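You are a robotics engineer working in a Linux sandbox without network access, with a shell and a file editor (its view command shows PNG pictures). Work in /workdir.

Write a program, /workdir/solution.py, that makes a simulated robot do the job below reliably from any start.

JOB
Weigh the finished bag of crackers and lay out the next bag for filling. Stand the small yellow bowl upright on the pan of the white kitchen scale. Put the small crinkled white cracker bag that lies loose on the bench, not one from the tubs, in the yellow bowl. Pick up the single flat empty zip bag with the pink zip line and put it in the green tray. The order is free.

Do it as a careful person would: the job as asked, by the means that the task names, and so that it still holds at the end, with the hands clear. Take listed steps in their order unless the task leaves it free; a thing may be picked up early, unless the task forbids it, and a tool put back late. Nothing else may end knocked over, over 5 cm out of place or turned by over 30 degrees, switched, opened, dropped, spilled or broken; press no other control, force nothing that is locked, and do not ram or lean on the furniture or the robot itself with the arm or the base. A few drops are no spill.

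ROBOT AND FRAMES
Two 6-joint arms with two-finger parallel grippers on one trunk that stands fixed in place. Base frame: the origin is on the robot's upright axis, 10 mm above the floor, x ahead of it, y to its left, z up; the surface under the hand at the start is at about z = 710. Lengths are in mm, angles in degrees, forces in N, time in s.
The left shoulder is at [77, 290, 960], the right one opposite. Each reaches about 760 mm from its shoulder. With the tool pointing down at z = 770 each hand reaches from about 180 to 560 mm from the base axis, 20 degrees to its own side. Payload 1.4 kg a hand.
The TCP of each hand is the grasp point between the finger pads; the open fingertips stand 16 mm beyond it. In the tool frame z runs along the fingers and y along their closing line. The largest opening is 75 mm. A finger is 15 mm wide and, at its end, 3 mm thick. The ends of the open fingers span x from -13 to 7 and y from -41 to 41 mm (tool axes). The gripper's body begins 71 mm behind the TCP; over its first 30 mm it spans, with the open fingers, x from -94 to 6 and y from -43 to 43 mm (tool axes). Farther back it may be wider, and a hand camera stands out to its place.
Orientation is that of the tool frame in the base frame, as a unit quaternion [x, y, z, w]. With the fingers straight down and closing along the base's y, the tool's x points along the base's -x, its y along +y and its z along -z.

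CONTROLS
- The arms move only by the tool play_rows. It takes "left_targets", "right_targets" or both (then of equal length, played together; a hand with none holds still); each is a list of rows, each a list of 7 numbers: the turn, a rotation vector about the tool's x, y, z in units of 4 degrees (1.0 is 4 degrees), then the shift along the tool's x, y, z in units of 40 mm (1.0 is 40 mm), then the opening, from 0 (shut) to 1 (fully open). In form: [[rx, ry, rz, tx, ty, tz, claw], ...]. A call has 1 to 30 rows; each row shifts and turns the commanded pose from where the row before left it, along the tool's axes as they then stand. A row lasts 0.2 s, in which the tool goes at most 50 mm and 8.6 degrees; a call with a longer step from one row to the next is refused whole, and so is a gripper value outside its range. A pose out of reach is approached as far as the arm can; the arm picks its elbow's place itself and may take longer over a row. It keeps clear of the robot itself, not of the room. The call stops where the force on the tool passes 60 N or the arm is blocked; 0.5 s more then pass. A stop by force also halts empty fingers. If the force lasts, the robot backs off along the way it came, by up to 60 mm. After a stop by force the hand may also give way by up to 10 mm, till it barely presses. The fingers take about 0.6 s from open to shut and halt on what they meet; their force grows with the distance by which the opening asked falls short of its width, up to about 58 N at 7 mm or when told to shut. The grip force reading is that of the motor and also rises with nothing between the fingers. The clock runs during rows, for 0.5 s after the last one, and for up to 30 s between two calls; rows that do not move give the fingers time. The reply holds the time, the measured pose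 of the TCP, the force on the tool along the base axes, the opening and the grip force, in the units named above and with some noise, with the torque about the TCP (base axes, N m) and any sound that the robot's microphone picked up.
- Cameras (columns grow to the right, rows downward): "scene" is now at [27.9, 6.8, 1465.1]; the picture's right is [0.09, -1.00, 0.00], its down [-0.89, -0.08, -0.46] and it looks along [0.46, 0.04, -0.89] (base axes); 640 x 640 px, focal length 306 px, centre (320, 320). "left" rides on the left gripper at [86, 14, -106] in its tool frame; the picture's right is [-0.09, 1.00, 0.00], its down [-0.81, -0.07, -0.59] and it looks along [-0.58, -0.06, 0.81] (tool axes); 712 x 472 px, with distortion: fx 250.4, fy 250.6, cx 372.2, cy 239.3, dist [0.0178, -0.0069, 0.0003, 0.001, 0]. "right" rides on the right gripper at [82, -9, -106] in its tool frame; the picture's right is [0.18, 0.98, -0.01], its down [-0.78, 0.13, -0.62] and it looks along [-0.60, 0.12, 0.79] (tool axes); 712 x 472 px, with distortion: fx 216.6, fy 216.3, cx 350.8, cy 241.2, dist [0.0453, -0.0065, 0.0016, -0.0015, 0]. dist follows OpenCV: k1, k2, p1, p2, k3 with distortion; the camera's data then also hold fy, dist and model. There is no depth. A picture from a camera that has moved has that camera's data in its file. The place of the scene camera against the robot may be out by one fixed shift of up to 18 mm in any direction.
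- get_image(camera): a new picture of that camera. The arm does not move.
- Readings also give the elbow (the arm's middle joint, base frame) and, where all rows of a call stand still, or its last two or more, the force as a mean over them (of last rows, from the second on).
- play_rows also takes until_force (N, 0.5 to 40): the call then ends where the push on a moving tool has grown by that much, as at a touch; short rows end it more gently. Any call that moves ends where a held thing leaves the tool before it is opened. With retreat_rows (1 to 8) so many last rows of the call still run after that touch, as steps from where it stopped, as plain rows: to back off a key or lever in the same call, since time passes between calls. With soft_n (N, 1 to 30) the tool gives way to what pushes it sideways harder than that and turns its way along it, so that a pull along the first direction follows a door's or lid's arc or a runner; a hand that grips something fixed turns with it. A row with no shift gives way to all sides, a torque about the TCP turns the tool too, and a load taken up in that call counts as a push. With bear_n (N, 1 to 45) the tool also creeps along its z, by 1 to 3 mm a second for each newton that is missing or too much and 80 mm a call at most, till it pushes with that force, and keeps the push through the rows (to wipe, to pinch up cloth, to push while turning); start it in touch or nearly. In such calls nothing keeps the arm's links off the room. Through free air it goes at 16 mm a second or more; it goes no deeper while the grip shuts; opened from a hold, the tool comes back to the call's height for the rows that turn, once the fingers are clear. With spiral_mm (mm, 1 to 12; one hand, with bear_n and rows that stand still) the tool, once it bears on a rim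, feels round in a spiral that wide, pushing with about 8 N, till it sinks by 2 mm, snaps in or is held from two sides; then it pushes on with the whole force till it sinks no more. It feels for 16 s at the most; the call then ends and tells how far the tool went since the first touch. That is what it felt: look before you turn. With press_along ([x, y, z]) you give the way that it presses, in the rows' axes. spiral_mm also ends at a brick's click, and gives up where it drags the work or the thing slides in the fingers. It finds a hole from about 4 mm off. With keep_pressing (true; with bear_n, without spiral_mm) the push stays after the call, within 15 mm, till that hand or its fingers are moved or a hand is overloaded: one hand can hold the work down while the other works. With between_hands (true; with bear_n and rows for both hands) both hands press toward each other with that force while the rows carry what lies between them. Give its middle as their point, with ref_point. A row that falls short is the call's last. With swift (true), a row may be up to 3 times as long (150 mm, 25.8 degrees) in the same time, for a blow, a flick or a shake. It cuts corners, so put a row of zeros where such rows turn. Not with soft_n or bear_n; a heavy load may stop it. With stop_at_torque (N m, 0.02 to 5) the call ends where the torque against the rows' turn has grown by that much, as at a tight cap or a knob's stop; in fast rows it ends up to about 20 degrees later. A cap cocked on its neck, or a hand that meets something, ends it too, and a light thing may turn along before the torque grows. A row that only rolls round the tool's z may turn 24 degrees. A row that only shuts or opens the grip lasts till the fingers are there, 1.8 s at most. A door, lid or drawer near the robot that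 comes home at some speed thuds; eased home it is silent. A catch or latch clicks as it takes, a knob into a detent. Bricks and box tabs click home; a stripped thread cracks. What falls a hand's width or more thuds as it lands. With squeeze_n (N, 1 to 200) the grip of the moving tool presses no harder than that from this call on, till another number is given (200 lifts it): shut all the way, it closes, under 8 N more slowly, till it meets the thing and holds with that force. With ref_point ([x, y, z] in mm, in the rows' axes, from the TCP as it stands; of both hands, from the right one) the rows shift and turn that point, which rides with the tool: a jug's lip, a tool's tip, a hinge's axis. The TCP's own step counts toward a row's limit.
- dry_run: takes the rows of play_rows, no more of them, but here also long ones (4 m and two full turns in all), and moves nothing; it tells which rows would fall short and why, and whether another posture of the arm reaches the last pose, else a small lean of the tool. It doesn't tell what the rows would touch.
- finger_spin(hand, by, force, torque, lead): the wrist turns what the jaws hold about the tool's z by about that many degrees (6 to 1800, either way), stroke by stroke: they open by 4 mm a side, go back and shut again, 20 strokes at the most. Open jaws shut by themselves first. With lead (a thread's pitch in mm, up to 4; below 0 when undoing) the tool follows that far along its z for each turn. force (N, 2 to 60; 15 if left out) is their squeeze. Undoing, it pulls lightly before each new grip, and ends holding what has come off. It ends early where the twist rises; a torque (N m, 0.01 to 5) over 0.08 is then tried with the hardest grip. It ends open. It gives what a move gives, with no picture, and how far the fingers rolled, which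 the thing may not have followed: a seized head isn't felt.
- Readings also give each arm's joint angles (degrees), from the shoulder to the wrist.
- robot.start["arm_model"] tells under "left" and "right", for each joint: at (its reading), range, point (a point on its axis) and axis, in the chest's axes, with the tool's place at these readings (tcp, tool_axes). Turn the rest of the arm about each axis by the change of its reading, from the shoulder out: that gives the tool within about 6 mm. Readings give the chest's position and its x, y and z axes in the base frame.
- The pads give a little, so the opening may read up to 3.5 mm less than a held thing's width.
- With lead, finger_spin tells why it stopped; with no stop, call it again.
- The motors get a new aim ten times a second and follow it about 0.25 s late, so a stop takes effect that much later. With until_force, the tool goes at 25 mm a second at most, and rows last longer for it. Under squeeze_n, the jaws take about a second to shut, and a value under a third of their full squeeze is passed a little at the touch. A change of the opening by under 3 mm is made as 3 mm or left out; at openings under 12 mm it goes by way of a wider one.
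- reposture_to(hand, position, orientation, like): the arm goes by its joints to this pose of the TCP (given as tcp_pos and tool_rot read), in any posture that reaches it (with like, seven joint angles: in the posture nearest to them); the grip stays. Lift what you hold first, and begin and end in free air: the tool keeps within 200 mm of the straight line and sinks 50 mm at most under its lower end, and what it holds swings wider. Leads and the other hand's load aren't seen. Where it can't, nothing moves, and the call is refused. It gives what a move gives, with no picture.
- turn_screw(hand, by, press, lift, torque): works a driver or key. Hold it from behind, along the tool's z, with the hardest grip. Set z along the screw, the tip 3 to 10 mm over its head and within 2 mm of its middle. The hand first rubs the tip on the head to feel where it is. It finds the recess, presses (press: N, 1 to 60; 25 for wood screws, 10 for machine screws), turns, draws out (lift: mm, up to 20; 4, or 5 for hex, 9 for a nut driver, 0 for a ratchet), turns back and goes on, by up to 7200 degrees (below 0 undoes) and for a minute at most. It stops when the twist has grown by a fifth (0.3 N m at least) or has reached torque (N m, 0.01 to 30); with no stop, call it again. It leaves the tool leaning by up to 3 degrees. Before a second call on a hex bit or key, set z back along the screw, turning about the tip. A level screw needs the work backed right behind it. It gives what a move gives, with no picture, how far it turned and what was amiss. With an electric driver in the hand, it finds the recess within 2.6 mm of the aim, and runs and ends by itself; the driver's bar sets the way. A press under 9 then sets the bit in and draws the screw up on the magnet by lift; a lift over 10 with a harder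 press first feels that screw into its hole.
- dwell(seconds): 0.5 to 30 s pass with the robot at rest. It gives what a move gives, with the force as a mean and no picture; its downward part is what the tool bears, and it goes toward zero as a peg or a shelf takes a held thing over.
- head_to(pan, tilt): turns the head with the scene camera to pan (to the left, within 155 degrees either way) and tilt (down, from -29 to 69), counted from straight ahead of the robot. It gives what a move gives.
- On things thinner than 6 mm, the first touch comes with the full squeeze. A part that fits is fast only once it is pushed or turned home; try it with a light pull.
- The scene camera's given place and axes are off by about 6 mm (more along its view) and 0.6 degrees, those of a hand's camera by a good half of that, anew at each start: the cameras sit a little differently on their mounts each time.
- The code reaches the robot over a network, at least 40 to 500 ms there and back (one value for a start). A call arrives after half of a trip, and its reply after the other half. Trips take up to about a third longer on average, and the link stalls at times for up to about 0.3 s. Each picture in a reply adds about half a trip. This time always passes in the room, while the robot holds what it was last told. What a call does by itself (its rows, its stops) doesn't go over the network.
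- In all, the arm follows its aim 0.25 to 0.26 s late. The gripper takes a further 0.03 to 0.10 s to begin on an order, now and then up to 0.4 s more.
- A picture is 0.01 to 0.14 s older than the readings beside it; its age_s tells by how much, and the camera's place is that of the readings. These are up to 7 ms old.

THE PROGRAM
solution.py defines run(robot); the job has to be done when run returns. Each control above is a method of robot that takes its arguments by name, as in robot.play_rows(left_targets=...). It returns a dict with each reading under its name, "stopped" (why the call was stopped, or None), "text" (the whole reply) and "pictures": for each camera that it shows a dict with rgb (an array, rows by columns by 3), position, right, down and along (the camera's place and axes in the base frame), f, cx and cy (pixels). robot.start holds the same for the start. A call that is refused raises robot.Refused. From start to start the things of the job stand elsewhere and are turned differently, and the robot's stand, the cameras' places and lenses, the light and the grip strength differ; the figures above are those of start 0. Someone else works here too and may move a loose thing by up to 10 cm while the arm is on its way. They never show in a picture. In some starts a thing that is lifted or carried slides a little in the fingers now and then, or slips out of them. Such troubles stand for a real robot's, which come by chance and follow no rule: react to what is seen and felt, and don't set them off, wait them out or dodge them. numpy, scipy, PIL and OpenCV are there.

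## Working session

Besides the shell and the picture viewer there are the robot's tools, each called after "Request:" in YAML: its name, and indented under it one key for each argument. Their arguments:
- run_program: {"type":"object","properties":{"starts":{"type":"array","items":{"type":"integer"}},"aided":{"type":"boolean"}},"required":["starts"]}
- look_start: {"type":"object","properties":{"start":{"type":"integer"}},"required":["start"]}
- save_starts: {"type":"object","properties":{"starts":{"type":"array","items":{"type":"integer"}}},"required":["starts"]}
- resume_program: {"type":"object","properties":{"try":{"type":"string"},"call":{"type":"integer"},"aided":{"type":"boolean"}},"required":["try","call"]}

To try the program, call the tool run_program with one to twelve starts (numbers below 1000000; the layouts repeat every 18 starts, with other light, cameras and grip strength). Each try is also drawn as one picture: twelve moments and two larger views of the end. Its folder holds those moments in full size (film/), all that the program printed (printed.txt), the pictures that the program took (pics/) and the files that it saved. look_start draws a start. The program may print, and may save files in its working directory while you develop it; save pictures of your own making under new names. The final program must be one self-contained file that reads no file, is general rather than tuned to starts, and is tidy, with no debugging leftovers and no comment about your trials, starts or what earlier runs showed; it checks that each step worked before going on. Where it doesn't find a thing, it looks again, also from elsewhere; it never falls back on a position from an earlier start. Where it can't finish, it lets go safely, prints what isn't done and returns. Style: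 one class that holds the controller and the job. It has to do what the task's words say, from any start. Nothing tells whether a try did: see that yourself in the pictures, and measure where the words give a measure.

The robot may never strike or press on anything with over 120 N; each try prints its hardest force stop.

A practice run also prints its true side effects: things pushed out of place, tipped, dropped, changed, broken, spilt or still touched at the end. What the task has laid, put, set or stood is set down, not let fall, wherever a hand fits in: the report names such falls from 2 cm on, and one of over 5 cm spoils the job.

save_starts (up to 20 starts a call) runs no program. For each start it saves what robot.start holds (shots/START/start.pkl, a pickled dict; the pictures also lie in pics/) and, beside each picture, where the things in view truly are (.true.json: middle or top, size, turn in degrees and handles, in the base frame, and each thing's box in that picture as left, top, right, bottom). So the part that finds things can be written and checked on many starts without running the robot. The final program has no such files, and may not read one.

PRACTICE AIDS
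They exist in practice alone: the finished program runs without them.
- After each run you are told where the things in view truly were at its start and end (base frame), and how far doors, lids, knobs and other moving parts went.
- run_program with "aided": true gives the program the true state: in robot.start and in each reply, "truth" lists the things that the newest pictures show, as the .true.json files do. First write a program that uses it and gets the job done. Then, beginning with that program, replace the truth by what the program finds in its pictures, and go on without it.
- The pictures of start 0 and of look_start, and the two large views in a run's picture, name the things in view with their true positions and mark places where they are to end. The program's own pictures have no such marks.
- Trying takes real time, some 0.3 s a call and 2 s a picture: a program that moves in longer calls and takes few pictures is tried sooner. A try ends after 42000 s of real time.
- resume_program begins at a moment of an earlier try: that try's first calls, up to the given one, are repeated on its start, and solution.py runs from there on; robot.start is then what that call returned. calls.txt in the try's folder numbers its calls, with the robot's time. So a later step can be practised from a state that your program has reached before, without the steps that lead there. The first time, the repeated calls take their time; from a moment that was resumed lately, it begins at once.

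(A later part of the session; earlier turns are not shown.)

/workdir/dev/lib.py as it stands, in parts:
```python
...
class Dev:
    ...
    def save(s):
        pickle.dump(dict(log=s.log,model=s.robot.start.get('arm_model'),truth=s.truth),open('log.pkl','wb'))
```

View /workdir/tmp/v81006.png

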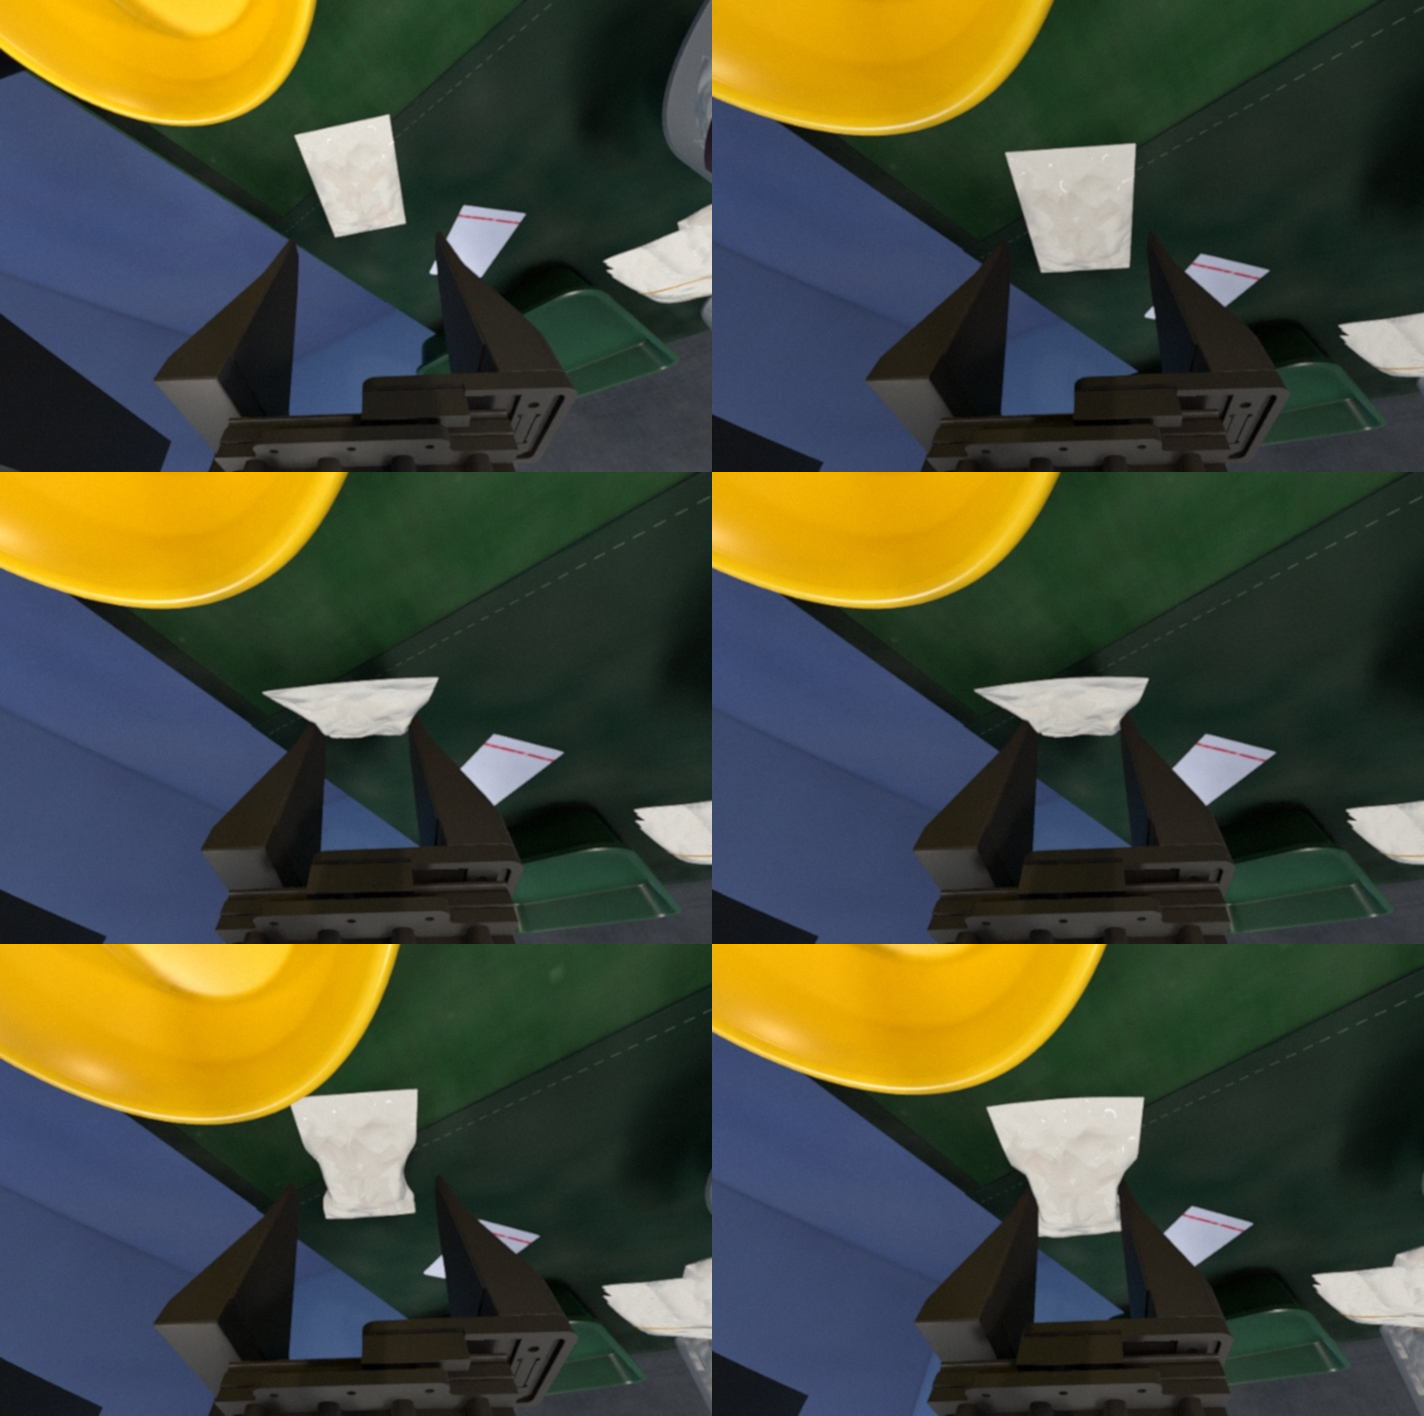

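Request:
run_program:
  starts: [81012,81013,81014,81015,81016,81017,81018,81019,81020,81021,81022,81023]

```text
start 81012: the program ran to its end; ended at 258 s after 143 calls; force stops 0; side effects: none; picture: runs/056_start81012/film.png
truly, at the start (base frame, mm): small yellow bowl middle [314.0, 118.0, 749.0], turned 149.0 degrees; kitchen scale pan top [450.0, 267.0, 743.0], turned 58.0 degrees; fresh cracker bag middle [380.0, -84.0, 735.0], turned -77.0 degrees; weighing bowl top [314.0, 118.0, 729.0], turned 149.0 degrees; empty zip bag middle [491.0, -121.0, 725.0], its own corners [[456.0, -166.0, 725.0], [517.0, -172.0, 725.0], [526.0, -80.0, 725.0], [464.0, -74.0, 725.0]], 100% lying open; green tray top [599.0, -245.0, 729.0], turned 127.0 degrees; mixed cracker bag middle [570.0, 139.0, 890.0], turned -119.0 degrees; mixed cracker bag middle [562.0, 63.0, 878.0], turned -83.0 degrees; mixed cracker bag middle [596.0, 82.0, 922.0], turned 112.0 degrees; kitchen scale middle [465.0, 258.0, 734.0], turned 58.0 degrees; mixed cracker bag middle [569.0, 122.0, 825.0], turned -126.0 degrees; mixed cracker bag middle [617.0, 106.0, 913.0], turned -133.0 degrees; mixed cracker bag middle [570.0, 50.0, 827.0], turned -66.0 degrees; mixed cracker bag middle [615.0, 146.0, 865.0], turned -121.0 degrees; mixed cracker bag middle [602.0, 11.0, 905.0], turned 18.0 degrees; mixed cracker bag middle [629.0, 176.0, 913.0], turned -153.0 degrees
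truly, at the end (base frame, mm): small yellow bowl middle [451.0, 267.0, 767.0], turned 159.0 degrees; kitchen scale pan top [450.0, 267.0, 743.0], turned 58.0 degrees; fresh cracker bag middle [452.0, 264.0, 760.0]; weighing bowl top [451.0, 267.0, 747.0], turned 159.0 degrees; empty zip bag middle [565.0, -200.0, 735.0], its own corners [[537.0, -225.0, 731.0], [595.0, -233.0, 735.0], [587.0, -176.0, 742.0], [535.0, -170.0, 734.0]], 62% lying open; green tray top [600.0, -243.0, 729.0], turned 126.0 degrees; kitchen scale middle [465.0, 258.0, 734.0], turned 58.0 degrees; kitchen scale tare button middle [567.0, 259.0, 744.0], slid to -0.0 (shut 0.0, open 2.0); hanging edge of the table cloth middle [469.0, -270.0, 667.0], its own corners [[307.0, -123.0, 505.0], [639.0, -429.0, 679.0], [640.0, -429.0, 705.0], [298.0, -112.0, 705.0]], 37% lying open; mixed cracker bag middle [570.0, 139.0, 890.0], turned -119.0 degrees
truly, parts that move: kitchen scale tare button slides from 0 (shut) to 2 (open) mm: -0 at the start, -0 to -0 on the way, -0 at the end

start 81013: the program ran to its end; ended at 234 s after 141 calls; force stops 0; side effects: none; picture: runs/056_start81013/film.png
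truly, at the start (base frame, mm): small yellow bowl middle [256.0, 91.0, 753.0], turned 147.0 degrees; kitchen scale pan top [443.0, 313.0, 747.0], turned 42.0 degrees; fresh cracker bag middle [333.0, -50.0, 739.0], turned -179.0 degrees; weighing bowl top [256.0, 91.0, 733.0], turned 147.0 degrees; empty zip bag middle [463.0, -92.0, 730.0], its own corners [[427.0, -135.0, 730.0], [488.0, -143.0, 730.0], [499.0, -52.0, 729.0], [438.0, -44.0, 729.0]], 100% lying open; green tray top [596.0, -278.0, 733.0], turned -43.0 degrees; mixed cracker bag middle [551.0, 166.0, 895.0], turned -121.0 degrees; mixed cracker bag middle [541.0, 90.0, 882.0], turned -85.0 degrees; mixed cracker bag middle [576.0, 107.0, 926.0], turned 110.0 degrees; mixed cracker bag middle [550.0, 148.0, 830.0], turned -128.0 degrees; mixed cracker bag middle [597.0, 131.0, 917.0], turned -135.0 degrees; kitchen scale middle [455.0, 300.0, 738.0], turned 42.0 degrees; mixed cracker bag middle [597.0, 171.0, 869.0], turned -123.0 degrees; mixed cracker bag middle [612.0, 200.0, 917.0], turned -155.0 degrees; mixed cracker bag middle [601.0, 201.0, 860.0], turned -168.0 degrees; mixed cracker bag middle [548.0, 77.0, 831.0], turned -69.0 degrees
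truly, at the end (base frame, mm): small yellow bowl middle [445.0, 310.0, 771.0], turned -163.0 degrees; kitchen scale pan top [443.0, 313.0, 747.0], turned 42.0 degrees; fresh cracker bag middle [443.0, 311.0, 764.0]; weighing bowl top [445.0, 310.0, 751.0], turned -163.0 degrees; empty zip bag middle [589.0, -261.0, 736.0], its own corners [[570.0, -308.0, 735.0], [630.0, -292.0, 733.0], [601.0, -217.0, 733.0], [553.0, -240.0, 736.0]], 83% lying open; green tray top [596.0, -278.0, 733.0], turned -43.0 degrees; kitchen scale middle [455.0, 300.0, 738.0], turned 42.0 degrees; kitchen scale tare button middle [553.0, 272.0, 748.0], slid to -0.0 (shut 0.0, open 2.0); mixed cracker bag middle [551.0, 166.0, 895.0], turned -121.0 degrees; hanging edge of the table cloth middle [435.0, -240.0, 671.0], its own corners [[279.0, -87.0, 509.0], [600.0, -404.0, 683.0], [600.0, -404.0, 709.0], [270.0, -75.0, 709.0]], 37% lying open; mixed cracker bag middle [612.0, 200.0, 917.0], turned -155.0 degrees; green tray middle [596.0, -278.0, 751.0], turned -43.0 degrees; mixed cracker bag middle [601.0, 201.0, 860.0], turned -168.0 degrees
truly, parts that move: kitchen scale tare button slides from 0 (shut) to 2 (open) mm: -0 at the start, -0 to -0 on the way, -0 at the end

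start 81014: the program ran to its end; ended at 190 s after 114 calls; force stops 0; side effects: none; picture: runs/056_start81014/film.png
truly, at the start (base frame, mm): small yellow bowl middle [285.0, 122.0, 749.0], turned 92.0 degrees; kitchen scale pan top [476.0, 223.0, 743.0], turned 42.0 degrees; fresh cracker bag middle [412.0, -30.0, 735.0], turned -79.0 degrees; weighing bowl top [285.0, 122.0, 729.0], turned 92.0 degrees; empty zip bag middle [449.0, -155.0, 726.0], its own corners [[411.0, -197.0, 726.0], [472.0, -207.0, 726.0], [487.0, -116.0, 725.0], [426.0, -106.0, 725.0]], 100% lying open; green tray top [618.0, -393.0, 729.0], turned -33.0 degrees; mixed cracker bag middle [549.0, 98.0, 891.0], turned -124.0 degrees; mixed cracker bag middle [535.0, 24.0, 878.0], turned -87.0 degrees; mixed cracker bag middle [547.0, 81.0, 826.0], turned -131.0 degrees; mixed cracker bag middle [571.0, 39.0, 923.0], turned 107.0 degrees; mixed cracker bag middle [594.0, 62.0, 913.0], turned -138.0 degrees; mixed cracker bag middle [542.0, 10.0, 828.0], turned -71.0 degrees; kitchen scale middle [488.0, 209.0, 734.0], turned 42.0 degrees; mixed cracker bag middle [570.0, -32.0, 905.0], turned 13.0 degrees; mixed cracker bag middle [595.0, 102.0, 865.0], turned -126.0 degrees; mixed cracker bag middle [611.0, 130.0, 913.0], turned -157.0 degrees
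truly, at the end (base frame, mm): small yellow bowl middle [478.0, 224.0, 767.0], turned 131.0 degrees; kitchen scale pan top [476.0, 223.0, 743.0], turned 42.0 degrees; fresh cracker bag middle [476.0, 225.0, 760.0]; weighing bowl top [478.0, 224.0, 747.0], turned 131.0 degrees; empty zip bag middle [573.0, -371.0, 732.0], its own corners [[535.0, -402.0, 737.0], [592.0, -415.0, 737.0], [613.0, -347.0, 729.0], [555.0, -327.0, 730.0]], 88% lying open; green tray top [618.0, -393.0, 729.0], turned -33.0 degrees; hanging edge of the table cloth middle [415.0, -301.0, 667.0], its own corners [[266.0, -142.0, 506.0], [572.0, -473.0, 679.0], [572.0, -473.0, 705.0], [257.0, -130.0, 705.0]], 37% lying open; kitchen scale middle [488.0, 209.0, 734.0], turned 42.0 degrees; green tray middle [618.0, -393.0, 747.0], turned -33.0 degrees
truly, parts that move: kitchen scale tare button slides from 0 (shut) to 2 (open) mm: -0 at the start, -0 to -0 on the way, -0 at the end

start 81015: the program ran to its end; ended at 256 s after 152 calls; force stops 0; side effects: none; picture: runs/056_start81015/film.png
truly, at the start (base frame, mm): small yellow bowl middle [260.0, 149.0, 744.0], turned -38.0 degrees; kitchen scale pan top [482.0, 215.0, 738.0], turned 42.0 degrees; fresh cracker bag middle [329.0, -102.0, 730.0], turned 176.0 degrees; weighing bowl top [260.0, 149.0, 724.0], turned -38.0 degrees; empty zip bag middle [445.0, -149.0, 721.0], its own corners [[403.0, -188.0, 721.0], [463.0, -203.0, 721.0], [486.0, -114.0, 721.0], [426.0, -98.0, 721.0]], 100% lying open; green tray top [549.0, -341.0, 724.0], turned -51.0 degrees; mixed cracker bag middle [561.0, 96.0, 886.0], turned -127.0 degrees; mixed cracker bag middle [543.0, 22.0, 873.0], turned -91.0 degrees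; mixed cracker bag middle [580.0, 35.0, 918.0], turned 103.0 degrees; mixed cracker bag middle [558.0, 79.0, 821.0], turned -134.0 degrees; mixed cracker bag middle [604.0, 57.0, 909.0], turned -141.0 degrees; mixed cracker bag middle [575.0, -35.0, 900.0], turned 9.0 degrees; kitchen scale middle [494.0, 201.0, 729.0], turned 42.0 degrees; mixed cracker bag middle [582.0, -55.0, 861.0], turned 147.0 degrees; mixed cracker bag middle [609.0, 22.0, 869.0], turned -163.0 degrees; mixed cracker bag middle [625.0, 124.0, 909.0], turned -161.0 degrees
truly, at the end (base frame, mm): small yellow bowl middle [481.0, 215.0, 762.0], turned 23.0 degrees; kitchen scale pan top [482.0, 215.0, 738.0], turned 42.0 degrees; fresh cracker bag middle [480.0, 216.0, 757.0]; weighing bowl top [481.0, 215.0, 742.0], turned 23.0 degrees; empty zip bag middle [555.0, -339.0, 729.0], its own corners [[510.0, -348.0, 725.0], [558.0, -386.0, 724.0], [598.0, -330.0, 724.0], [551.0, -296.0, 726.0]], 78% lying open; green tray top [549.0, -341.0, 724.0], turned -51.0 degrees; green tray middle [549.0, -341.0, 743.0], turned -51.0 degrees; hanging edge of the table cloth middle [403.0, -295.0, 663.0], its own corners [[264.0, -126.0, 501.0], [549.0, -476.0, 675.0], [549.0, -476.0, 701.0], [256.0, -113.0, 701.0]], 37% lying open; kitchen scale middle [494.0, 201.0, 729.0], turned 42.0 degrees
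truly, parts that move: kitchen scale tare button slides from 0 (shut) to 2 (open) mm: -0 at the start, -0 to -0 on the way, -0 at the end

start 81016: the program ran to its end; ended at 227 s after 114 calls; force stops 0; side effects: none; picture: runs/056_start81016/film.png
truly, at the start (base frame, mm): small yellow bowl middle [297.0, 102.0, 744.0], turned 142.0 degrees; kitchen scale pan top [529.0, 255.0, 738.0], turned 41.0 degrees; fresh cracker bag middle [401.0, -77.0, 730.0], turned 131.0 degrees; weighing bowl top [297.0, 102.0, 724.0], turned 142.0 degrees; empty zip bag middle [520.0, -157.0, 721.0], its own corners [[482.0, -199.0, 721.0], [543.0, -209.0, 721.0], [558.0, -118.0, 721.0], [496.0, -108.0, 721.0]], 100% lying open; green tray top [670.0, -363.0, 724.0], turned -35.0 degrees; mixed cracker bag middle [618.0, 97.0, 886.0], turned -124.0 degrees; mixed cracker bag middle [605.0, 22.0, 873.0], turned -87.0 degrees; mixed cracker bag middle [641.0, -33.0, 900.0], turned 13.0 degrees; hanging edge of the table cloth middle [486.0, -303.0, 663.0], its own corners [[336.0, -144.0, 501.0], [644.0, -475.0, 674.0], [644.0, -474.0, 700.0], [328.0, -132.0, 700.0]], 37% lying open; mixed cracker bag middle [649.0, -52.0, 861.0], turned 151.0 degrees; mixed cracker bag middle [617.0, 80.0, 821.0], turned -130.0 degrees; mixed cracker bag middle [641.0, 38.0, 918.0], turned 107.0 degrees; mixed cracker bag middle [612.0, 9.0, 823.0], turned -71.0 degrees; kitchen scale middle [540.0, 241.0, 729.0], turned 41.0 degrees; mixed cracker bag middle [663.0, 61.0, 908.0], turned -137.0 degrees
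truly, at the end (base frame, mm): small yellow bowl middle [528.0, 253.0, 762.0], turned 158.0 degrees; kitchen scale pan top [529.0, 255.0, 738.0], turned 41.0 degrees; fresh cracker bag middle [527.0, 251.0, 756.0]; weighing bowl top [528.0, 253.0, 742.0], turned 158.0 degrees; empty zip bag middle [593.0, -310.0, 728.0], its own corners [[561.0, -344.0, 736.0], [617.0, -349.0, 739.0], [627.0, -278.0, 724.0], [569.0, -270.0, 727.0]], 83% lying open; green tray top [670.0, -363.0, 724.0], turned -35.0 degrees; kitchen scale middle [540.0, 241.0, 729.0], turned 41.0 degrees; hanging edge of the table cloth middle [486.0, -303.0, 663.0], its own corners [[336.0, -144.0, 501.0], [644.0, -475.0, 674.0], [644.0, -474.0, 700.0], [328.0, -132.0, 700.0]], 37% lying open
truly, parts that move: kitchen scale tare button slides from 0 (shut) to 2 (open) mm: -0 at the start, -0 to -0 on the way, -0 at the end

start 81017: the program ran to its end; ended at 256 s after 134 calls; force stops 0; side effects: none; picture: runs/056_start81017/film.png
truly, at the start (base frame, mm): small yellow bowl middle [281.0, 170.0, 735.0], turned -48.0 degrees; kitchen scale pan top [495.0, 281.0, 729.0], turned 62.0 degrees; fresh cracker bag middle [394.0, -33.0, 721.0], turned 42.0 degrees; weighing bowl top [281.0, 170.0, 715.0], turned -48.0 degrees; empty zip bag middle [507.0, -81.0, 712.0], its own corners [[472.0, -126.0, 712.0], [533.0, -131.0, 711.0], [541.0, -40.0, 711.0], [480.0, -35.0, 711.0]], 100% lying open; green tray top [628.0, -255.0, 715.0], turned -44.0 degrees; mixed cracker bag middle [589.0, 178.0, 877.0], turned -120.0 degrees; mixed cracker bag middle [580.0, 103.0, 864.0], turned -83.0 degrees; mixed cracker bag middle [615.0, 120.0, 908.0], turned 111.0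 degrees; mixed cracker bag middle [588.0, 161.0, 812.0], turned -126.0 degrees; mixed cracker bag middle [636.0, 145.0, 899.0], turned -134.0 degrees; mixed cracker bag middle [588.0, 89.0, 813.0], turned -67.0 degrees; mixed cracker bag middle [620.0, 50.0, 891.0], turned 17.0 degrees; mixed cracker bag middle [635.0, 185.0, 851.0], turned -122.0 degrees; kitchen scale middle [510.0, 272.0, 720.0], turned 62.0 degrees; mixed cracker bag middle [646.0, 111.0, 859.0], turned -155.0 degrees
truly, at the end (base frame, mm): small yellow bowl middle [494.0, 284.0, 753.0], turned 4.0 degrees; kitchen scale pan top [495.0, 281.0, 729.0], turned 62.0 degrees; fresh cracker bag middle [494.0, 283.0, 746.0]; weighing bowl top [494.0, 284.0, 733.0], turned 4.0 degrees; empty zip bag middle [593.0, -213.0, 718.0], its own corners [[559.0, -250.0, 719.0], [620.0, -254.0, 719.0], [629.0, -183.0, 715.0], [568.0, -172.0, 715.0]], 90% lying open; green tray top [628.0, -255.0, 715.0], turned -44.0 degrees; kitchen scale middle [510.0, 272.0, 720.0], turned 62.0 degrees; mixed cracker bag middle [589.0, 178.0, 877.0], turned -120.0 degrees
truly, parts that move: kitchen scale tare button slides from 0 (shut) to 2 (open) mm: -0 at the start, -0 to -0 on the way, -0 at the end

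start 81018: the program ran to its end; ended at 211 s after 124 calls; force stops 0; side effects: none; picture: runs/056_start81018/film.png
truly, at the start (base frame, mm): small yellow bowl middle [313.0, 155.0, 734.0], turned 42.0 degrees; kitchen scale pan top [439.0, 282.0, 728.0], turned 49.0 degrees; fresh cracker bag middle [383.0, -12.0, 720.0], turned -104.0 degrees; weighing bowl top [313.0, 155.0, 714.0], turned 42.0 degrees; empty zip bag middle [473.0, -99.0, 711.0], its own corners [[437.0, -142.0, 711.0], [499.0, -150.0, 711.0], [509.0, -58.0, 711.0], [448.0, -51.0, 711.0]], 100% lying open; green tray top [599.0, -285.0, 714.0], turned 136.0 degrees; mixed cracker bag middle [560.0, 160.0, 876.0], turned -121.0 degrees; mixed cracker bag middle [550.0, 84.0, 863.0], turned -85.0 degrees; mixed cracker bag middle [585.0, 101.0, 908.0], turned 110.0 degrees; mixed cracker bag middle [588.0, 31.0, 890.0], turned 16.0 degrees; mixed cracker bag middle [606.0, 125.0, 898.0], turned -135.0 degrees; mixed cracker bag middle [559.0, 142.0, 811.0], turned -128.0 degrees; mixed cracker bag middle [557.0, 71.0, 813.0], turned -68.0 degrees; mixed cracker bag middle [598.0, 12.0, 851.0], turned 154.0 degrees; hanging edge of the table cloth middle [446.0, -247.0, 653.0], its own corners [[289.0, -95.0, 491.0], [612.0, -410.0, 665.0], [613.0, -410.0, 690.0], [280.0, -83.0, 690.0]], 37% lying open; mixed cracker bag middle [615.0, 92.0, 859.0], turned -156.0 degrees
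truly, at the end (base frame, mm): small yellow bowl middle [439.0, 282.0, 752.0], turned 75.0 degrees; kitchen scale pan top [439.0, 282.0, 728.0], turned 49.0 degrees; fresh cracker bag middle [438.0, 282.0, 745.0]; weighing bowl top [439.0, 282.0, 732.0], turned 75.0 degrees; empty zip bag middle [564.0, -251.0, 717.0], its own corners [[529.0, -288.0, 714.0], [591.0, -296.0, 715.0], [593.0, -212.0, 715.0], [533.0, -217.0, 716.0]], 92% lying open; green tray top [599.0, -285.0, 714.0], turned 136.0 degrees; kitchen scale middle [452.0, 270.0, 719.0], turned 49.0 degrees; mixed cracker bag middle [560.0, 160.0, 876.0], turned -121.0 degrees; kitchen scale tare button middle [553.0, 255.0, 729.0], slid to -0.0 (shut 0.0, open 2.0)
truly, parts that move: kitchen scale tare button slides from 0 (shut) to 2 (open) mm: -0 at the start, -0 to -0 on the way, -0 at the end

start 81019: the program ran to its end; ended at 302 s after 151 calls; force stops 0; side effects: none; picture: runs/056_start81019/film.png
truly, at the start (base frame, mm): small yellow bowl middle [333.0, 134.0, 745.0], turned -81.0 degrees; kitchen scale pan top [484.0, 245.0, 739.0], turned 38.0 degrees; fresh cracker bag middle [426.0, -34.0, 731.0], turned 12.0 degrees; weighing bowl top [333.0, 134.0, 725.0], turned -81.0 degrees; empty zip bag middle [471.0, -140.0, 722.0], its own corners [[431.0, -180.0, 722.0], [491.0, -193.0, 722.0], [510.0, -103.0, 722.0], [450.0, -90.0, 722.0]], 100% lying open; green tray top [583.0, -327.0, 725.0], turned -49.0 degrees; mixed cracker bag middle [576.0, 110.0, 887.0], turned -125.0 degrees; kitchen scale middle [495.0, 231.0, 730.0], turned 38.0 degrees; mixed cracker bag middle [561.0, 35.0, 874.0], turned -89.0 degrees; mixed cracker bag middle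 [574.0, 93.0, 822.0], turned -132.0 degrees; mixed cracker bag middle [597.0, 50.0, 919.0], turned 106.0 degrees; mixed cracker bag middle [620.0, 72.0, 910.0], turned -139.0 degrees; mixed cracker bag middle [622.0, 113.0, 861.0], turned -127.0 degrees; mixed cracker bag middle [639.0, 140.0, 910.0], turned -158.0 degrees; mixed cracker bag middle [628.0, 142.0, 853.0], turned -171.0 degrees; mixed cracker bag middle [626.0, 84.0, 842.0], turned 129.0 degrees
truly, at the end (base frame, mm): small yellow bowl middle [486.0, 248.0, 763.0], turned -39.0 degrees; kitchen scale pan top [484.0, 245.0, 739.0], turned 38.0 degrees; fresh cracker bag middle [486.0, 248.0, 757.0]; weighing bowl top [486.0, 248.0, 743.0], turned -39.0 degrees; empty zip bag middle [589.0, -329.0, 730.0], its own corners [[554.0, -349.0, 732.0], [603.0, -366.0, 730.0], [629.0, -313.0, 726.0], [576.0, -290.0, 739.0]], 63% lying open; green tray top [583.0, -327.0, 725.0], turned -49.0 degrees; kitchen scale middle [495.0, 231.0, 730.0], turned 38.0 degrees; hanging edge of the table cloth middle [435.0, -287.0, 664.0], its own corners [[289.0, -125.0, 502.0], [588.0, -462.0, 676.0], [589.0, -462.0, 702.0], [280.0, -113.0, 702.0]], 37% lying open; green tray middle [583.0, -327.0, 744.0], turned -49.0 degrees
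truly, parts that move: kitchen scale tare button slides from 0 (shut) to 2 (open) mm: -0 at the start, -0 to -0 on the way, -0 at the end

start 81020: the program ran to its end; ended at 224 s after 136 calls; force stops 0; side effects: none; picture: runs/056_start81020/film.png
truly, at the start (base frame, mm): small yellow bowl middle [310.0, 29.0, 744.0], turned 163.0 degrees; kitchen scale pan top [525.0, 189.0, 738.0], turned 38.0 degrees; fresh cracker bag middle [472.0, -84.0, 730.0], turned -138.0 degrees; weighing bowl top [310.0, 29.0, 724.0], turned 163.0 degrees; empty zip bag middle [506.0, -187.0, 720.0], its own corners [[466.0, -228.0, 721.0], [527.0, -239.0, 720.0], [545.0, -149.0, 720.0], [484.0, -137.0, 720.0]], 100% lying open; green tray top [621.0, -372.0, 724.0], turned -48.0 degrees; mixed cracker bag middle [628.0, -65.0, 900.0], turned 13.0 degrees; mixed cracker bag middle [593.0, -10.0, 873.0], turned -88.0 degrees; mixed cracker bag middle [637.0, -84.0, 860.0], turned 150.0 degrees; hanging edge of the table cloth middle [472.0, -335.0, 662.0], its own corners [[323.0, -175.0, 500.0], [628.0, -507.0, 674.0], [629.0, -507.0, 700.0], [315.0, -163.0, 700.0]], 37% lying open; mixed cracker bag middle [629.0, 5.0, 917.0], turned 107.0 degrees; mixed cracker bag middle [607.0, 65.0, 885.0], turned -124.0 degrees; mixed cracker bag middle [616.0, -55.0, 768.0], turned -50.0 degrees; mixed cracker bag middle [671.0, -24.0, 906.0], turned -44.0 degrees; mixed cracker bag middle [605.0, 47.0, 820.0], turned -131.0 degrees; mixed cracker bag middle [661.0, -43.0, 834.0], turned 35.0 degrees
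truly, at the end (base frame, mm): small yellow bowl middle [526.0, 191.0, 762.0], turned -158.0 degrees; kitchen scale pan top [525.0, 189.0, 738.0], turned 38.0 degrees; fresh cracker bag middle [530.0, 173.0, 760.0]; weighing bowl top [526.0, 191.0, 742.0], turned -158.0 degrees; empty zip bag middle [580.0, -345.0, 727.0], its own corners [[538.0, -366.0, 726.0], [586.0, -392.0, 725.0], [626.0, -325.0, 724.0], [571.0, -296.0, 726.0]], 88% lying open; green tray top [621.0, -372.0, 724.0], turned -48.0 degrees; hanging edge of the table cloth middle [472.0, -335.0, 662.0], its own corners [[323.0, -175.0, 500.0], [628.0, -507.0, 674.0], [629.0, -507.0, 700.0], [315.0, -163.0, 700.0]], 37% lying open
truly, parts that move: kitchen scale tare button slides from 0 (shut) to 2 (open) mm: -0 at the start, -0 to -0 on the way, -0 at the end

start 81021: the program ran to its end; ended at 358 s after 204 calls; force stops 0; side effects: none; picture: runs/056_start81021/film.png
truly, at the start (base frame, mm): small yellow bowl middle [220.0, 85.0, 752.0], turned -30.0 degrees; kitchen scale pan top [496.0, 254.0, 746.0], turned 47.0 degrees; fresh cracker bag middle [424.0, -23.0, 738.0], turned 15.0 degrees; weighing bowl top [220.0, 85.0, 732.0], turned -30.0 degrees; empty zip bag middle [488.0, -121.0, 729.0], its own corners [[451.0, -164.0, 729.0], [512.0, -172.0, 728.0], [525.0, -81.0, 729.0], [464.0, -73.0, 729.0]], 100% lying open; green tray top [609.0, -290.0, 732.0], turned 130.0 degrees; mixed cracker bag middle [579.0, 136.0, 894.0], turned -122.0 degrees; mixed cracker bag middle [567.0, 60.0, 881.0], turned -85.0 degrees; mixed cracker bag middle [577.0, 118.0, 829.0], turned -129.0 degrees; mixed cracker bag middle [603.0, 77.0, 926.0], turned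 109.0 degrees; kitchen scale middle [510.0, 241.0, 737.0], turned 47.0 degrees; mixed cracker bag middle [625.0, 101.0, 916.0], turned -136.0 degrees; mixed cracker bag middle [625.0, 141.0, 868.0], turned -124.0 degrees; mixed cracker bag middle [640.0, 169.0, 917.0], turned -155.0 degrees; mixed cracker bag middle [629.0, 170.0, 859.0], turned -168.0 degrees; mixed cracker bag middle [575.0, 47.0, 831.0], turned -69.0 degrees
truly, at the end (base frame, mm): small yellow bowl middle [498.0, 253.0, 770.0], turned 35.0 degrees; kitchen scale pan top [496.0, 254.0, 746.0], turned 47.0 degrees; fresh cracker bag middle [496.0, 251.0, 766.0]; weighing bowl top [498.0, 253.0, 750.0], turned 35.0 degrees; empty zip bag middle [572.0, -255.0, 736.0], its own corners [[535.0, -282.0, 732.0], [585.0, -298.0, 736.0], [614.0, -234.0, 734.0], [558.0, -209.0, 737.0]], 80% lying open; green tray top [609.0, -290.0, 732.0], turned 130.0 degrees; kitchen scale middle [510.0, 241.0, 737.0], turned 47.0 degrees; hanging edge of the table cloth middle [459.0, -269.0, 671.0], its own corners [[304.0, -115.0, 509.0], [622.0, -435.0, 683.0], [623.0, -435.0, 708.0], [296.0, -103.0, 708.0]], 37% lying open
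truly, parts that move: kitchen scale tare button slides from 0 (shut) to 2 (open) mm: -0 at the start, -0 to -0 on the way, -0 at the end
Stopped a step: there is no clear way to the bowl

start 81022: the program ran to its end; ended at 254 s after 142 calls; force stops 0; side effects: none; picture: runs/056_start81022/film.png
truly, at the start (base frame, mm): small yellow bowl middle [320.0, 150.0, 751.0], turned 133.0 degrees; kitchen scale pan top [542.0, 313.0, 745.0], turned 33.0 degrees; fresh cracker bag middle [439.0, 14.0, 737.0], turned -25.0 degrees; weighing bowl top [320.0, 150.0, 731.0], turned 133.0 degrees; empty zip bag middle [560.0, -63.0, 728.0], its own corners [[527.0, -109.0, 728.0], [588.0, -112.0, 727.0], [593.0, -20.0, 727.0], [531.0, -17.0, 727.0]], 100% lying open; green tray top [700.0, -220.0, 731.0], turned 145.0 degrees; mixed cracker bag middle [628.0, 200.0, 892.0], turned -117.0 degrees; mixed cracker bag middle [623.0, 124.0, 880.0], turned -80.0 degrees; mixed cracker bag middle [657.0, 144.0, 924.0], turned 114.0 degrees; mixed cracker bag middle [628.0, 183.0, 828.0], turned -124.0 degrees; mixed cracker bag middle [677.0, 169.0, 915.0], turned -131.0 degrees; kitchen scale middle [552.0, 298.0, 736.0], turned 33.0 degrees; mixed cracker bag middle [632.0, 111.0, 830.0], turned -64.0 degrees; mixed cracker bag middle [665.0, 74.0, 907.0], turned 20.0 degrees; mixed cracker bag middle [673.0, 209.0, 867.0], turned -119.0 degrees; mixed cracker bag middle [686.0, 239.0, 915.0], turned -150.0 degrees
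truly, at the end (base frame, mm): small yellow bowl middle [542.0, 318.0, 769.0], turned -172.0 degrees; kitchen scale pan top [542.0, 313.0, 745.0], turned 33.0 degrees; fresh cracker bag middle [545.0, 316.0, 762.0]; weighing bowl top [542.0, 318.0, 749.0], turned -172.0 degrees; empty zip bag middle [623.0, -165.0, 734.0], its own corners [[581.0, -190.0, 732.0], [637.0, -211.0, 731.0], [666.0, -143.0, 731.0], [610.0, -118.0, 734.0]], 88% lying open; green tray top [700.0, -220.0, 731.0], turned 145.0 degrees; kitchen scale middle [552.0, 298.0, 736.0], turned 33.0 degrees
truly, parts that move: kitchen scale tare button slides from 0 (shut) to 2 (open) mm: -0 at the start, -0 to -0 on the way, -0 at the end

start 81023: the program ran to its end; ended at 250 s after 131 calls; force stops 0; side effects: none; picture: runs/056_start81023/film.png
truly, at the start (base frame, mm): small yellow bowl middle [348.0, 199.0, 751.0], turned -146.0 degrees; kitchen scale pan top [537.0, 271.0, 745.0], turned 45.0 degrees; fresh cracker bag middle [406.0, -12.0, 737.0], turned -91.0 degrees; weighing bowl top [348.0, 199.0, 731.0], turned -146.0 degrees; empty zip bag middle [508.0, -96.0, 728.0], its own corners [[468.0, -135.0, 728.0], [528.0, -149.0, 728.0], [548.0, -59.0, 728.0], [488.0, -46.0, 728.0]], 100% lying open; green tray top [619.0, -284.0, 731.0], turned -49.0 degrees; mixed cracker bag middle [600.0, 79.0, 880.0], turned -89.0 degrees; mixed cracker bag middle [617.0, 153.0, 893.0], turned -125.0 degrees; hanging edge of the table cloth middle [471.0, -243.0, 670.0], its own corners [[326.0, -78.0, 508.0], [622.0, -419.0, 682.0], [623.0, -419.0, 708.0], [318.0, -66.0, 708.0]], 37% lying open; mixed cracker bag middle [637.0, 93.0, 925.0], turned 105.0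 degrees; mixed cracker bag middle [614.0, 136.0, 828.0], turned -132.0 degrees; mixed cracker bag middle [634.0, 22.0, 908.0], turned 11.0 degrees; mixed cracker bag middle [660.0, 115.0, 916.0], turned -139.0 degrees; kitchen scale middle [550.0, 258.0, 736.0], turned 45.0 degrees; mixed cracker bag middle [642.0, 3.0, 868.0], turned 149.0 degrees; mixed cracker bag middle [619.0, 95.0, 761.0], turned 11.0 degrees
truly, at the end (base frame, mm): small yellow bowl middle [543.0, 270.0, 769.0], turned -134.0 degrees; kitchen scale pan top [537.0, 271.0, 745.0], turned 45.0 degrees; fresh cracker bag middle [542.0, 270.0, 762.0]; weighing bowl top [543.0, 270.0, 749.0], turned -134.0 degrees; empty zip bag middle [585.0, -245.0, 734.0], its own corners [[554.0, -284.0, 733.0], [615.0, -286.0, 732.0], [617.0, -210.0, 732.0], [555.0, -208.0, 732.0]], 90% lying open; green tray top [619.0, -284.0, 731.0], turned -49.0 degrees; kitchen scale middle [550.0, 258.0, 736.0], turned 45.0 degrees
truly, parts that move: kitchen scale tare button slides from 0 (shut) to 2 (open) mm: -0 at the start, -0 to -0 on the way, -0 at the end
```

```bash
cd /workdir && ls runs/056_start81012/film; for s in 81012 81019; do ls runs/056_start$s/pics | grep png | tr '\n' ' '; echo; done
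```

```text
00_0s.png
01_30s.png
02_53s.png
03_62s.png
04_81s.png
05_98s.png
06_117s.png
07_139s.png
08_171s.png
09_196s.png
10_233s.png
11_258s.png
000_left.png 000_right.png 000_scene.png 002_left.png 005_left.png 006_right.png 010_right.png 011_scene.png 016_right.png 021_right.png 030_scene.png 031_right.png 037_scene.png 038_right.png 042_scene.png 043_right.png 047_scene.png 048_right.png 060_scene.png 065_left.png 068_left.png 076_scene.png 077_left.png 083_scene.png 084_left.png 088_scene.png 089_left.png 100_scene.png 104_right.png 109_right.png 119_scene.png 123_right.png 127_right.png 132_right.png 137_right.png 147_scene.png 148_right.png 153_scene.png 154_right.png 157_scene.png 158_right.png 169_scene.png 
000_left.png 000_right.png 000_scene.png 002_left.png 006_left.png 007_right.png 010_right.png 011_scene.png 016_left.png 020_left.png 024_left.png 032_scene.png 033_left.png 039_scene.png 040_left.png 044_scene.png 045_left.png 058_scene.png 063_left.png 067_left.png 074_scene.png 075_left.png 081_scene.png 082_left.png 086_scene.png 087_left.png 098_scene.png 104_right.png 108_right.png 118_scene.png 123_right.png 128_right.png 135_right.png 140_right.png 152_scene.png 153_right.png 157_scene.png 158_right.png 162_scene.png 163_right.png 166_scene.png 167_right.png 178_scene.png 
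```

View /workdir/runs/056_start81012/film.png

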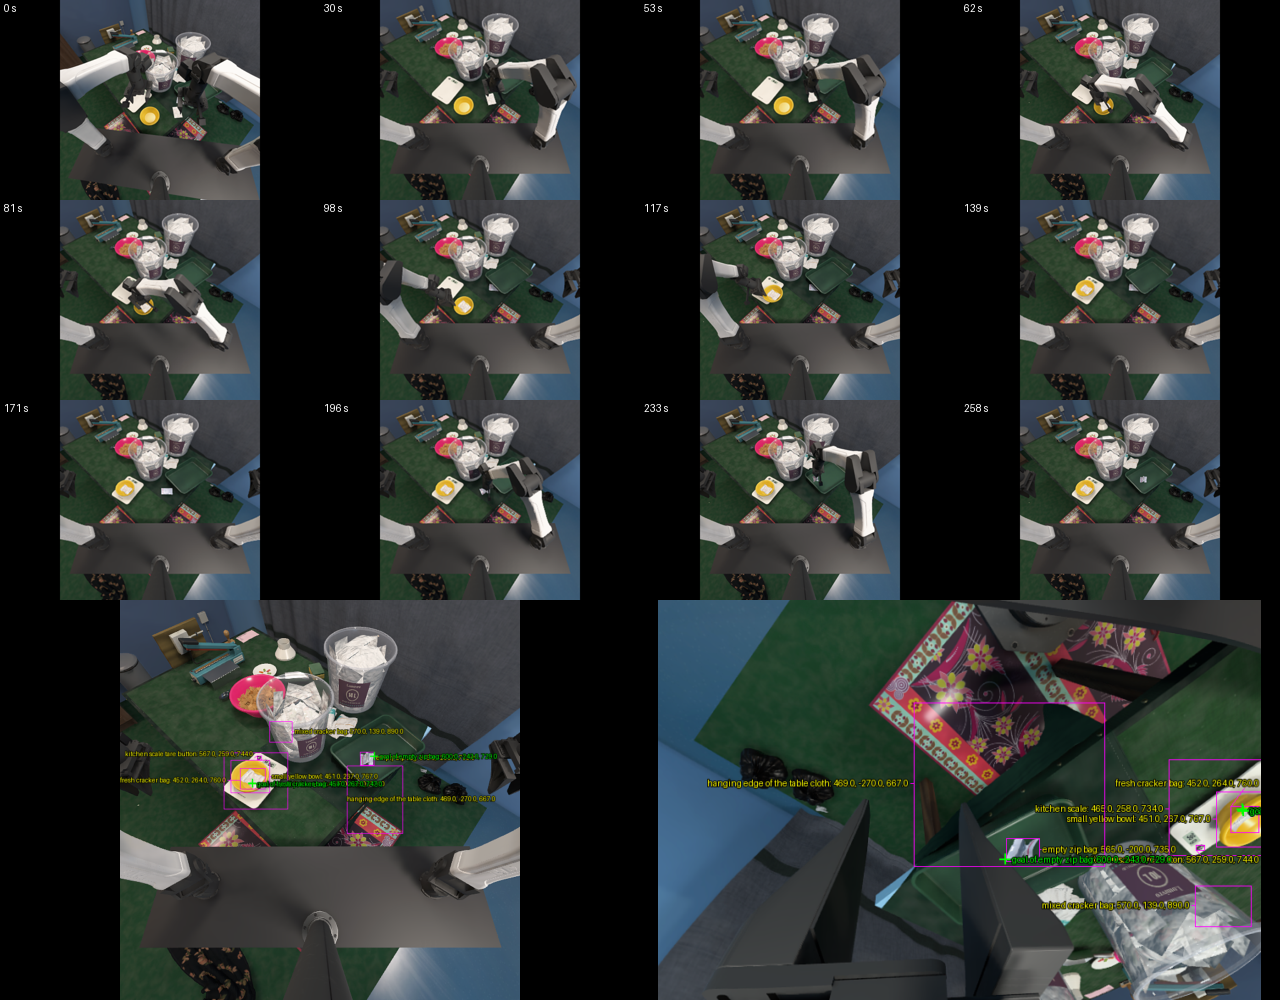

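```bash
cd /workdir && python3 -c "
from PIL import Image
W=Image.new('RGB',(356*5,300*2))
for r,(s,fs) in enumerate([(81012,['123','127','132','137','148']),(81019,['123','128','135','140','153'])]):
    for i,f in enumerate(fs):
        W.paste(Image.open(f'runs/056_start{s}/pics/{f}_right.png').convert('RGB').crop((180,80,536,380)),(i*356,r*300))
W.save('tmp/vz.png')
"; sed -n 1,200p src/a_head.py
```

```text
"""Weigh the finished bag of crackers and lay out the next zip bag.

The cameras keep a small map: the bench height, the pose and size of each thing, and the
error with which each camera's place is read. Every move is planned in that map, and the
job is a loop that looks at what is still undone and does the next step.
"""
from itertools import product
from types import SimpleNamespace

import cv2
import numpy as np
from scipy.ndimage import map_coordinates
from scipy.spatial.transform import Rotation

SIDES = {"left": 1, "right": -1}
UP = np.array([0.0, 0.0, 1.0])
PLATE = np.array([(42, 0, 895), (113, 405, 8)])  # middle and half size of the trunk's shoulder plate
BOTH_REACH = np.array([400.0, 0.0])  # the middle of the room that both hands reach
FULL_GAP = 75.0
FINGERTIP = 16.0
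# A finger's outline as its camera sees it: tool z, the x of its back, its thickness.
FINGER = np.array([(-50, -50, 20.3), (-36, -41, 14.6), (-18, -29.5, 6.5), (2, -16, 2.6), (12, -9, 0.7)])

# A thing is the solid between two level rounded rectangles (length along its x, length
# along its y, corner radius, height). The first is the outline by which it is found.
SHAPES = {
    "tub": ((269, 269, 134.5, 239), (202, 202, 101, 0)),
    "bowl": ((142, 142, 71, 46.5), (96, 96, 48, 0)),
    "tray": ((349, 249, 38, 44), (317, 217, 22, 0)),
    "scale": ((219, 169, 18, 16.5), (216, 166, 18, 4)),
    "cracker bag": ((92, 62, 1, 10), (50, 25, 5, 19)),
    "zip bag": ((92, 62, 1, 1), (90, 60, 1, 0)),
}
BAGS = ("cracker bag", "zip bag")
GOALS = {"cracker bag": "bowl", "bowl": "scale", "zip bag": "tray"}
FLOORS = {"bowl": 9.0, "scale": 18.0, "tray": 4.0}  # the height at which a load rests
PAN_OFFSET = 18.0  # from the middle of the scale, away from its display

# The opening with which a thing is approached, and the one at which it is let go.
TAKE_GAP = {"cracker bag": 75.0, "bowl": 32.0, "zip bag": 30.0}
DROP_GAP = {"cracker bag": 64.0, "bowl": 32.0, "zip bag": 50.0}
WIDE_PINCH = 42.0  # surer than the first pinch of the zip bag, but it leaves a larger crease
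CRACKER_GAP = 44.0  # holds the cracker bag without crushing it
HOVER, CLOSE = 85.0, 28.0  # how far short of its grip a hand stops to look
SLIDE = 85.0  # how far a bag is drawn into the open
CARRY = {"cracker bag": 52.0, "bowl": 24.0, "zip bag": 84.0}  # how high over its resting place a load travels
# The room that the hand must keep from a thing, and the room that it would like.
ROOM = {"trunk": (3, 25), "bench": (18, 40), "tub": (12, 45), "tray": (4, 22), "scale": (2, 8),
        "bowl": (-15, 10), "cracker bag": (-20, 3)}

# The part of the bench that is searched, as a grid seen from above.
CELL = 3.0
GRID = np.stack(np.mgrid[120:930:CELL, -660:560:CELL], axis=-1)
LOOKOUTS = (("right", 390, -150, 10), ("left", 370, 230, -10), ("right", 420, -320, -10))  # x, y, yaw

MOST_TRIES = 8
LEAST_HOLD = 0.4  # shut fingers read less than this when they are empty
MOST_PUSH = 18.0  # the joints' friction alone reads less than this, upward
MOST_ERROR = np.array([20, 24, 15, 11, 11, 11])  # of a hand's read place and turn
LEAST_SCORE = 0.27  # of a match that counts as a sighting
LEAST_RIM = 0.42  # stray edges round an arm can match this much of the tray's rim
BLOOM = 0.35  # pixels by which a bright thing's edge spreads


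class Job:
    def __init__(self, robot):
        self.robot = robot
        self.reading = robot.start
        self.gap = {hand: FULL_GAP for hand in SIDES}
        self.mount = {hand: np.zeros(3) for hand in SIDES}
        self.gain = {camera: self.white_balance(shot["rgb"]) for camera, shot in robot.start["pictures"].items()}
        self.take_gap = dict(TAKE_GAP)
        self.toward_display = np.zeros(3)
        self.load = None
        self.slid = set()
        self.tried = []
        self.known = set()
        self.handled = set()
        self.first_place = {}
        self.last_view = {}
        self.rough = {**dict.fromkeys(SHAPES, 0.3), "tub": 10.0, "tray": 3.0, "cracker bag": 0.7}
        self.slot = {"bench": np.arange(1)}
        for name in ("scene", *SIDES, *SHAPES):
            used = sum(map(len, self.slot.values()))
            self.slot[name] = used + np.arange(8 if name in SHAPES else 6)
        self.state = np.zeros(sum(map(len, self.slot.values())))
        self.cov = np.eye(len(self.state))
        self.assume("bench", [715], [15])
        self.assume("scene", np.zeros(6), [10, 10, 10, 0.6, 0.6, 0.6])
        for name in SHAPES:
            size = self.slot[name][6:]
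            self.cov[np.ix_(size, size)] = 1.5 ** 2 + 0.5 ** 2 * np.eye(2)
```

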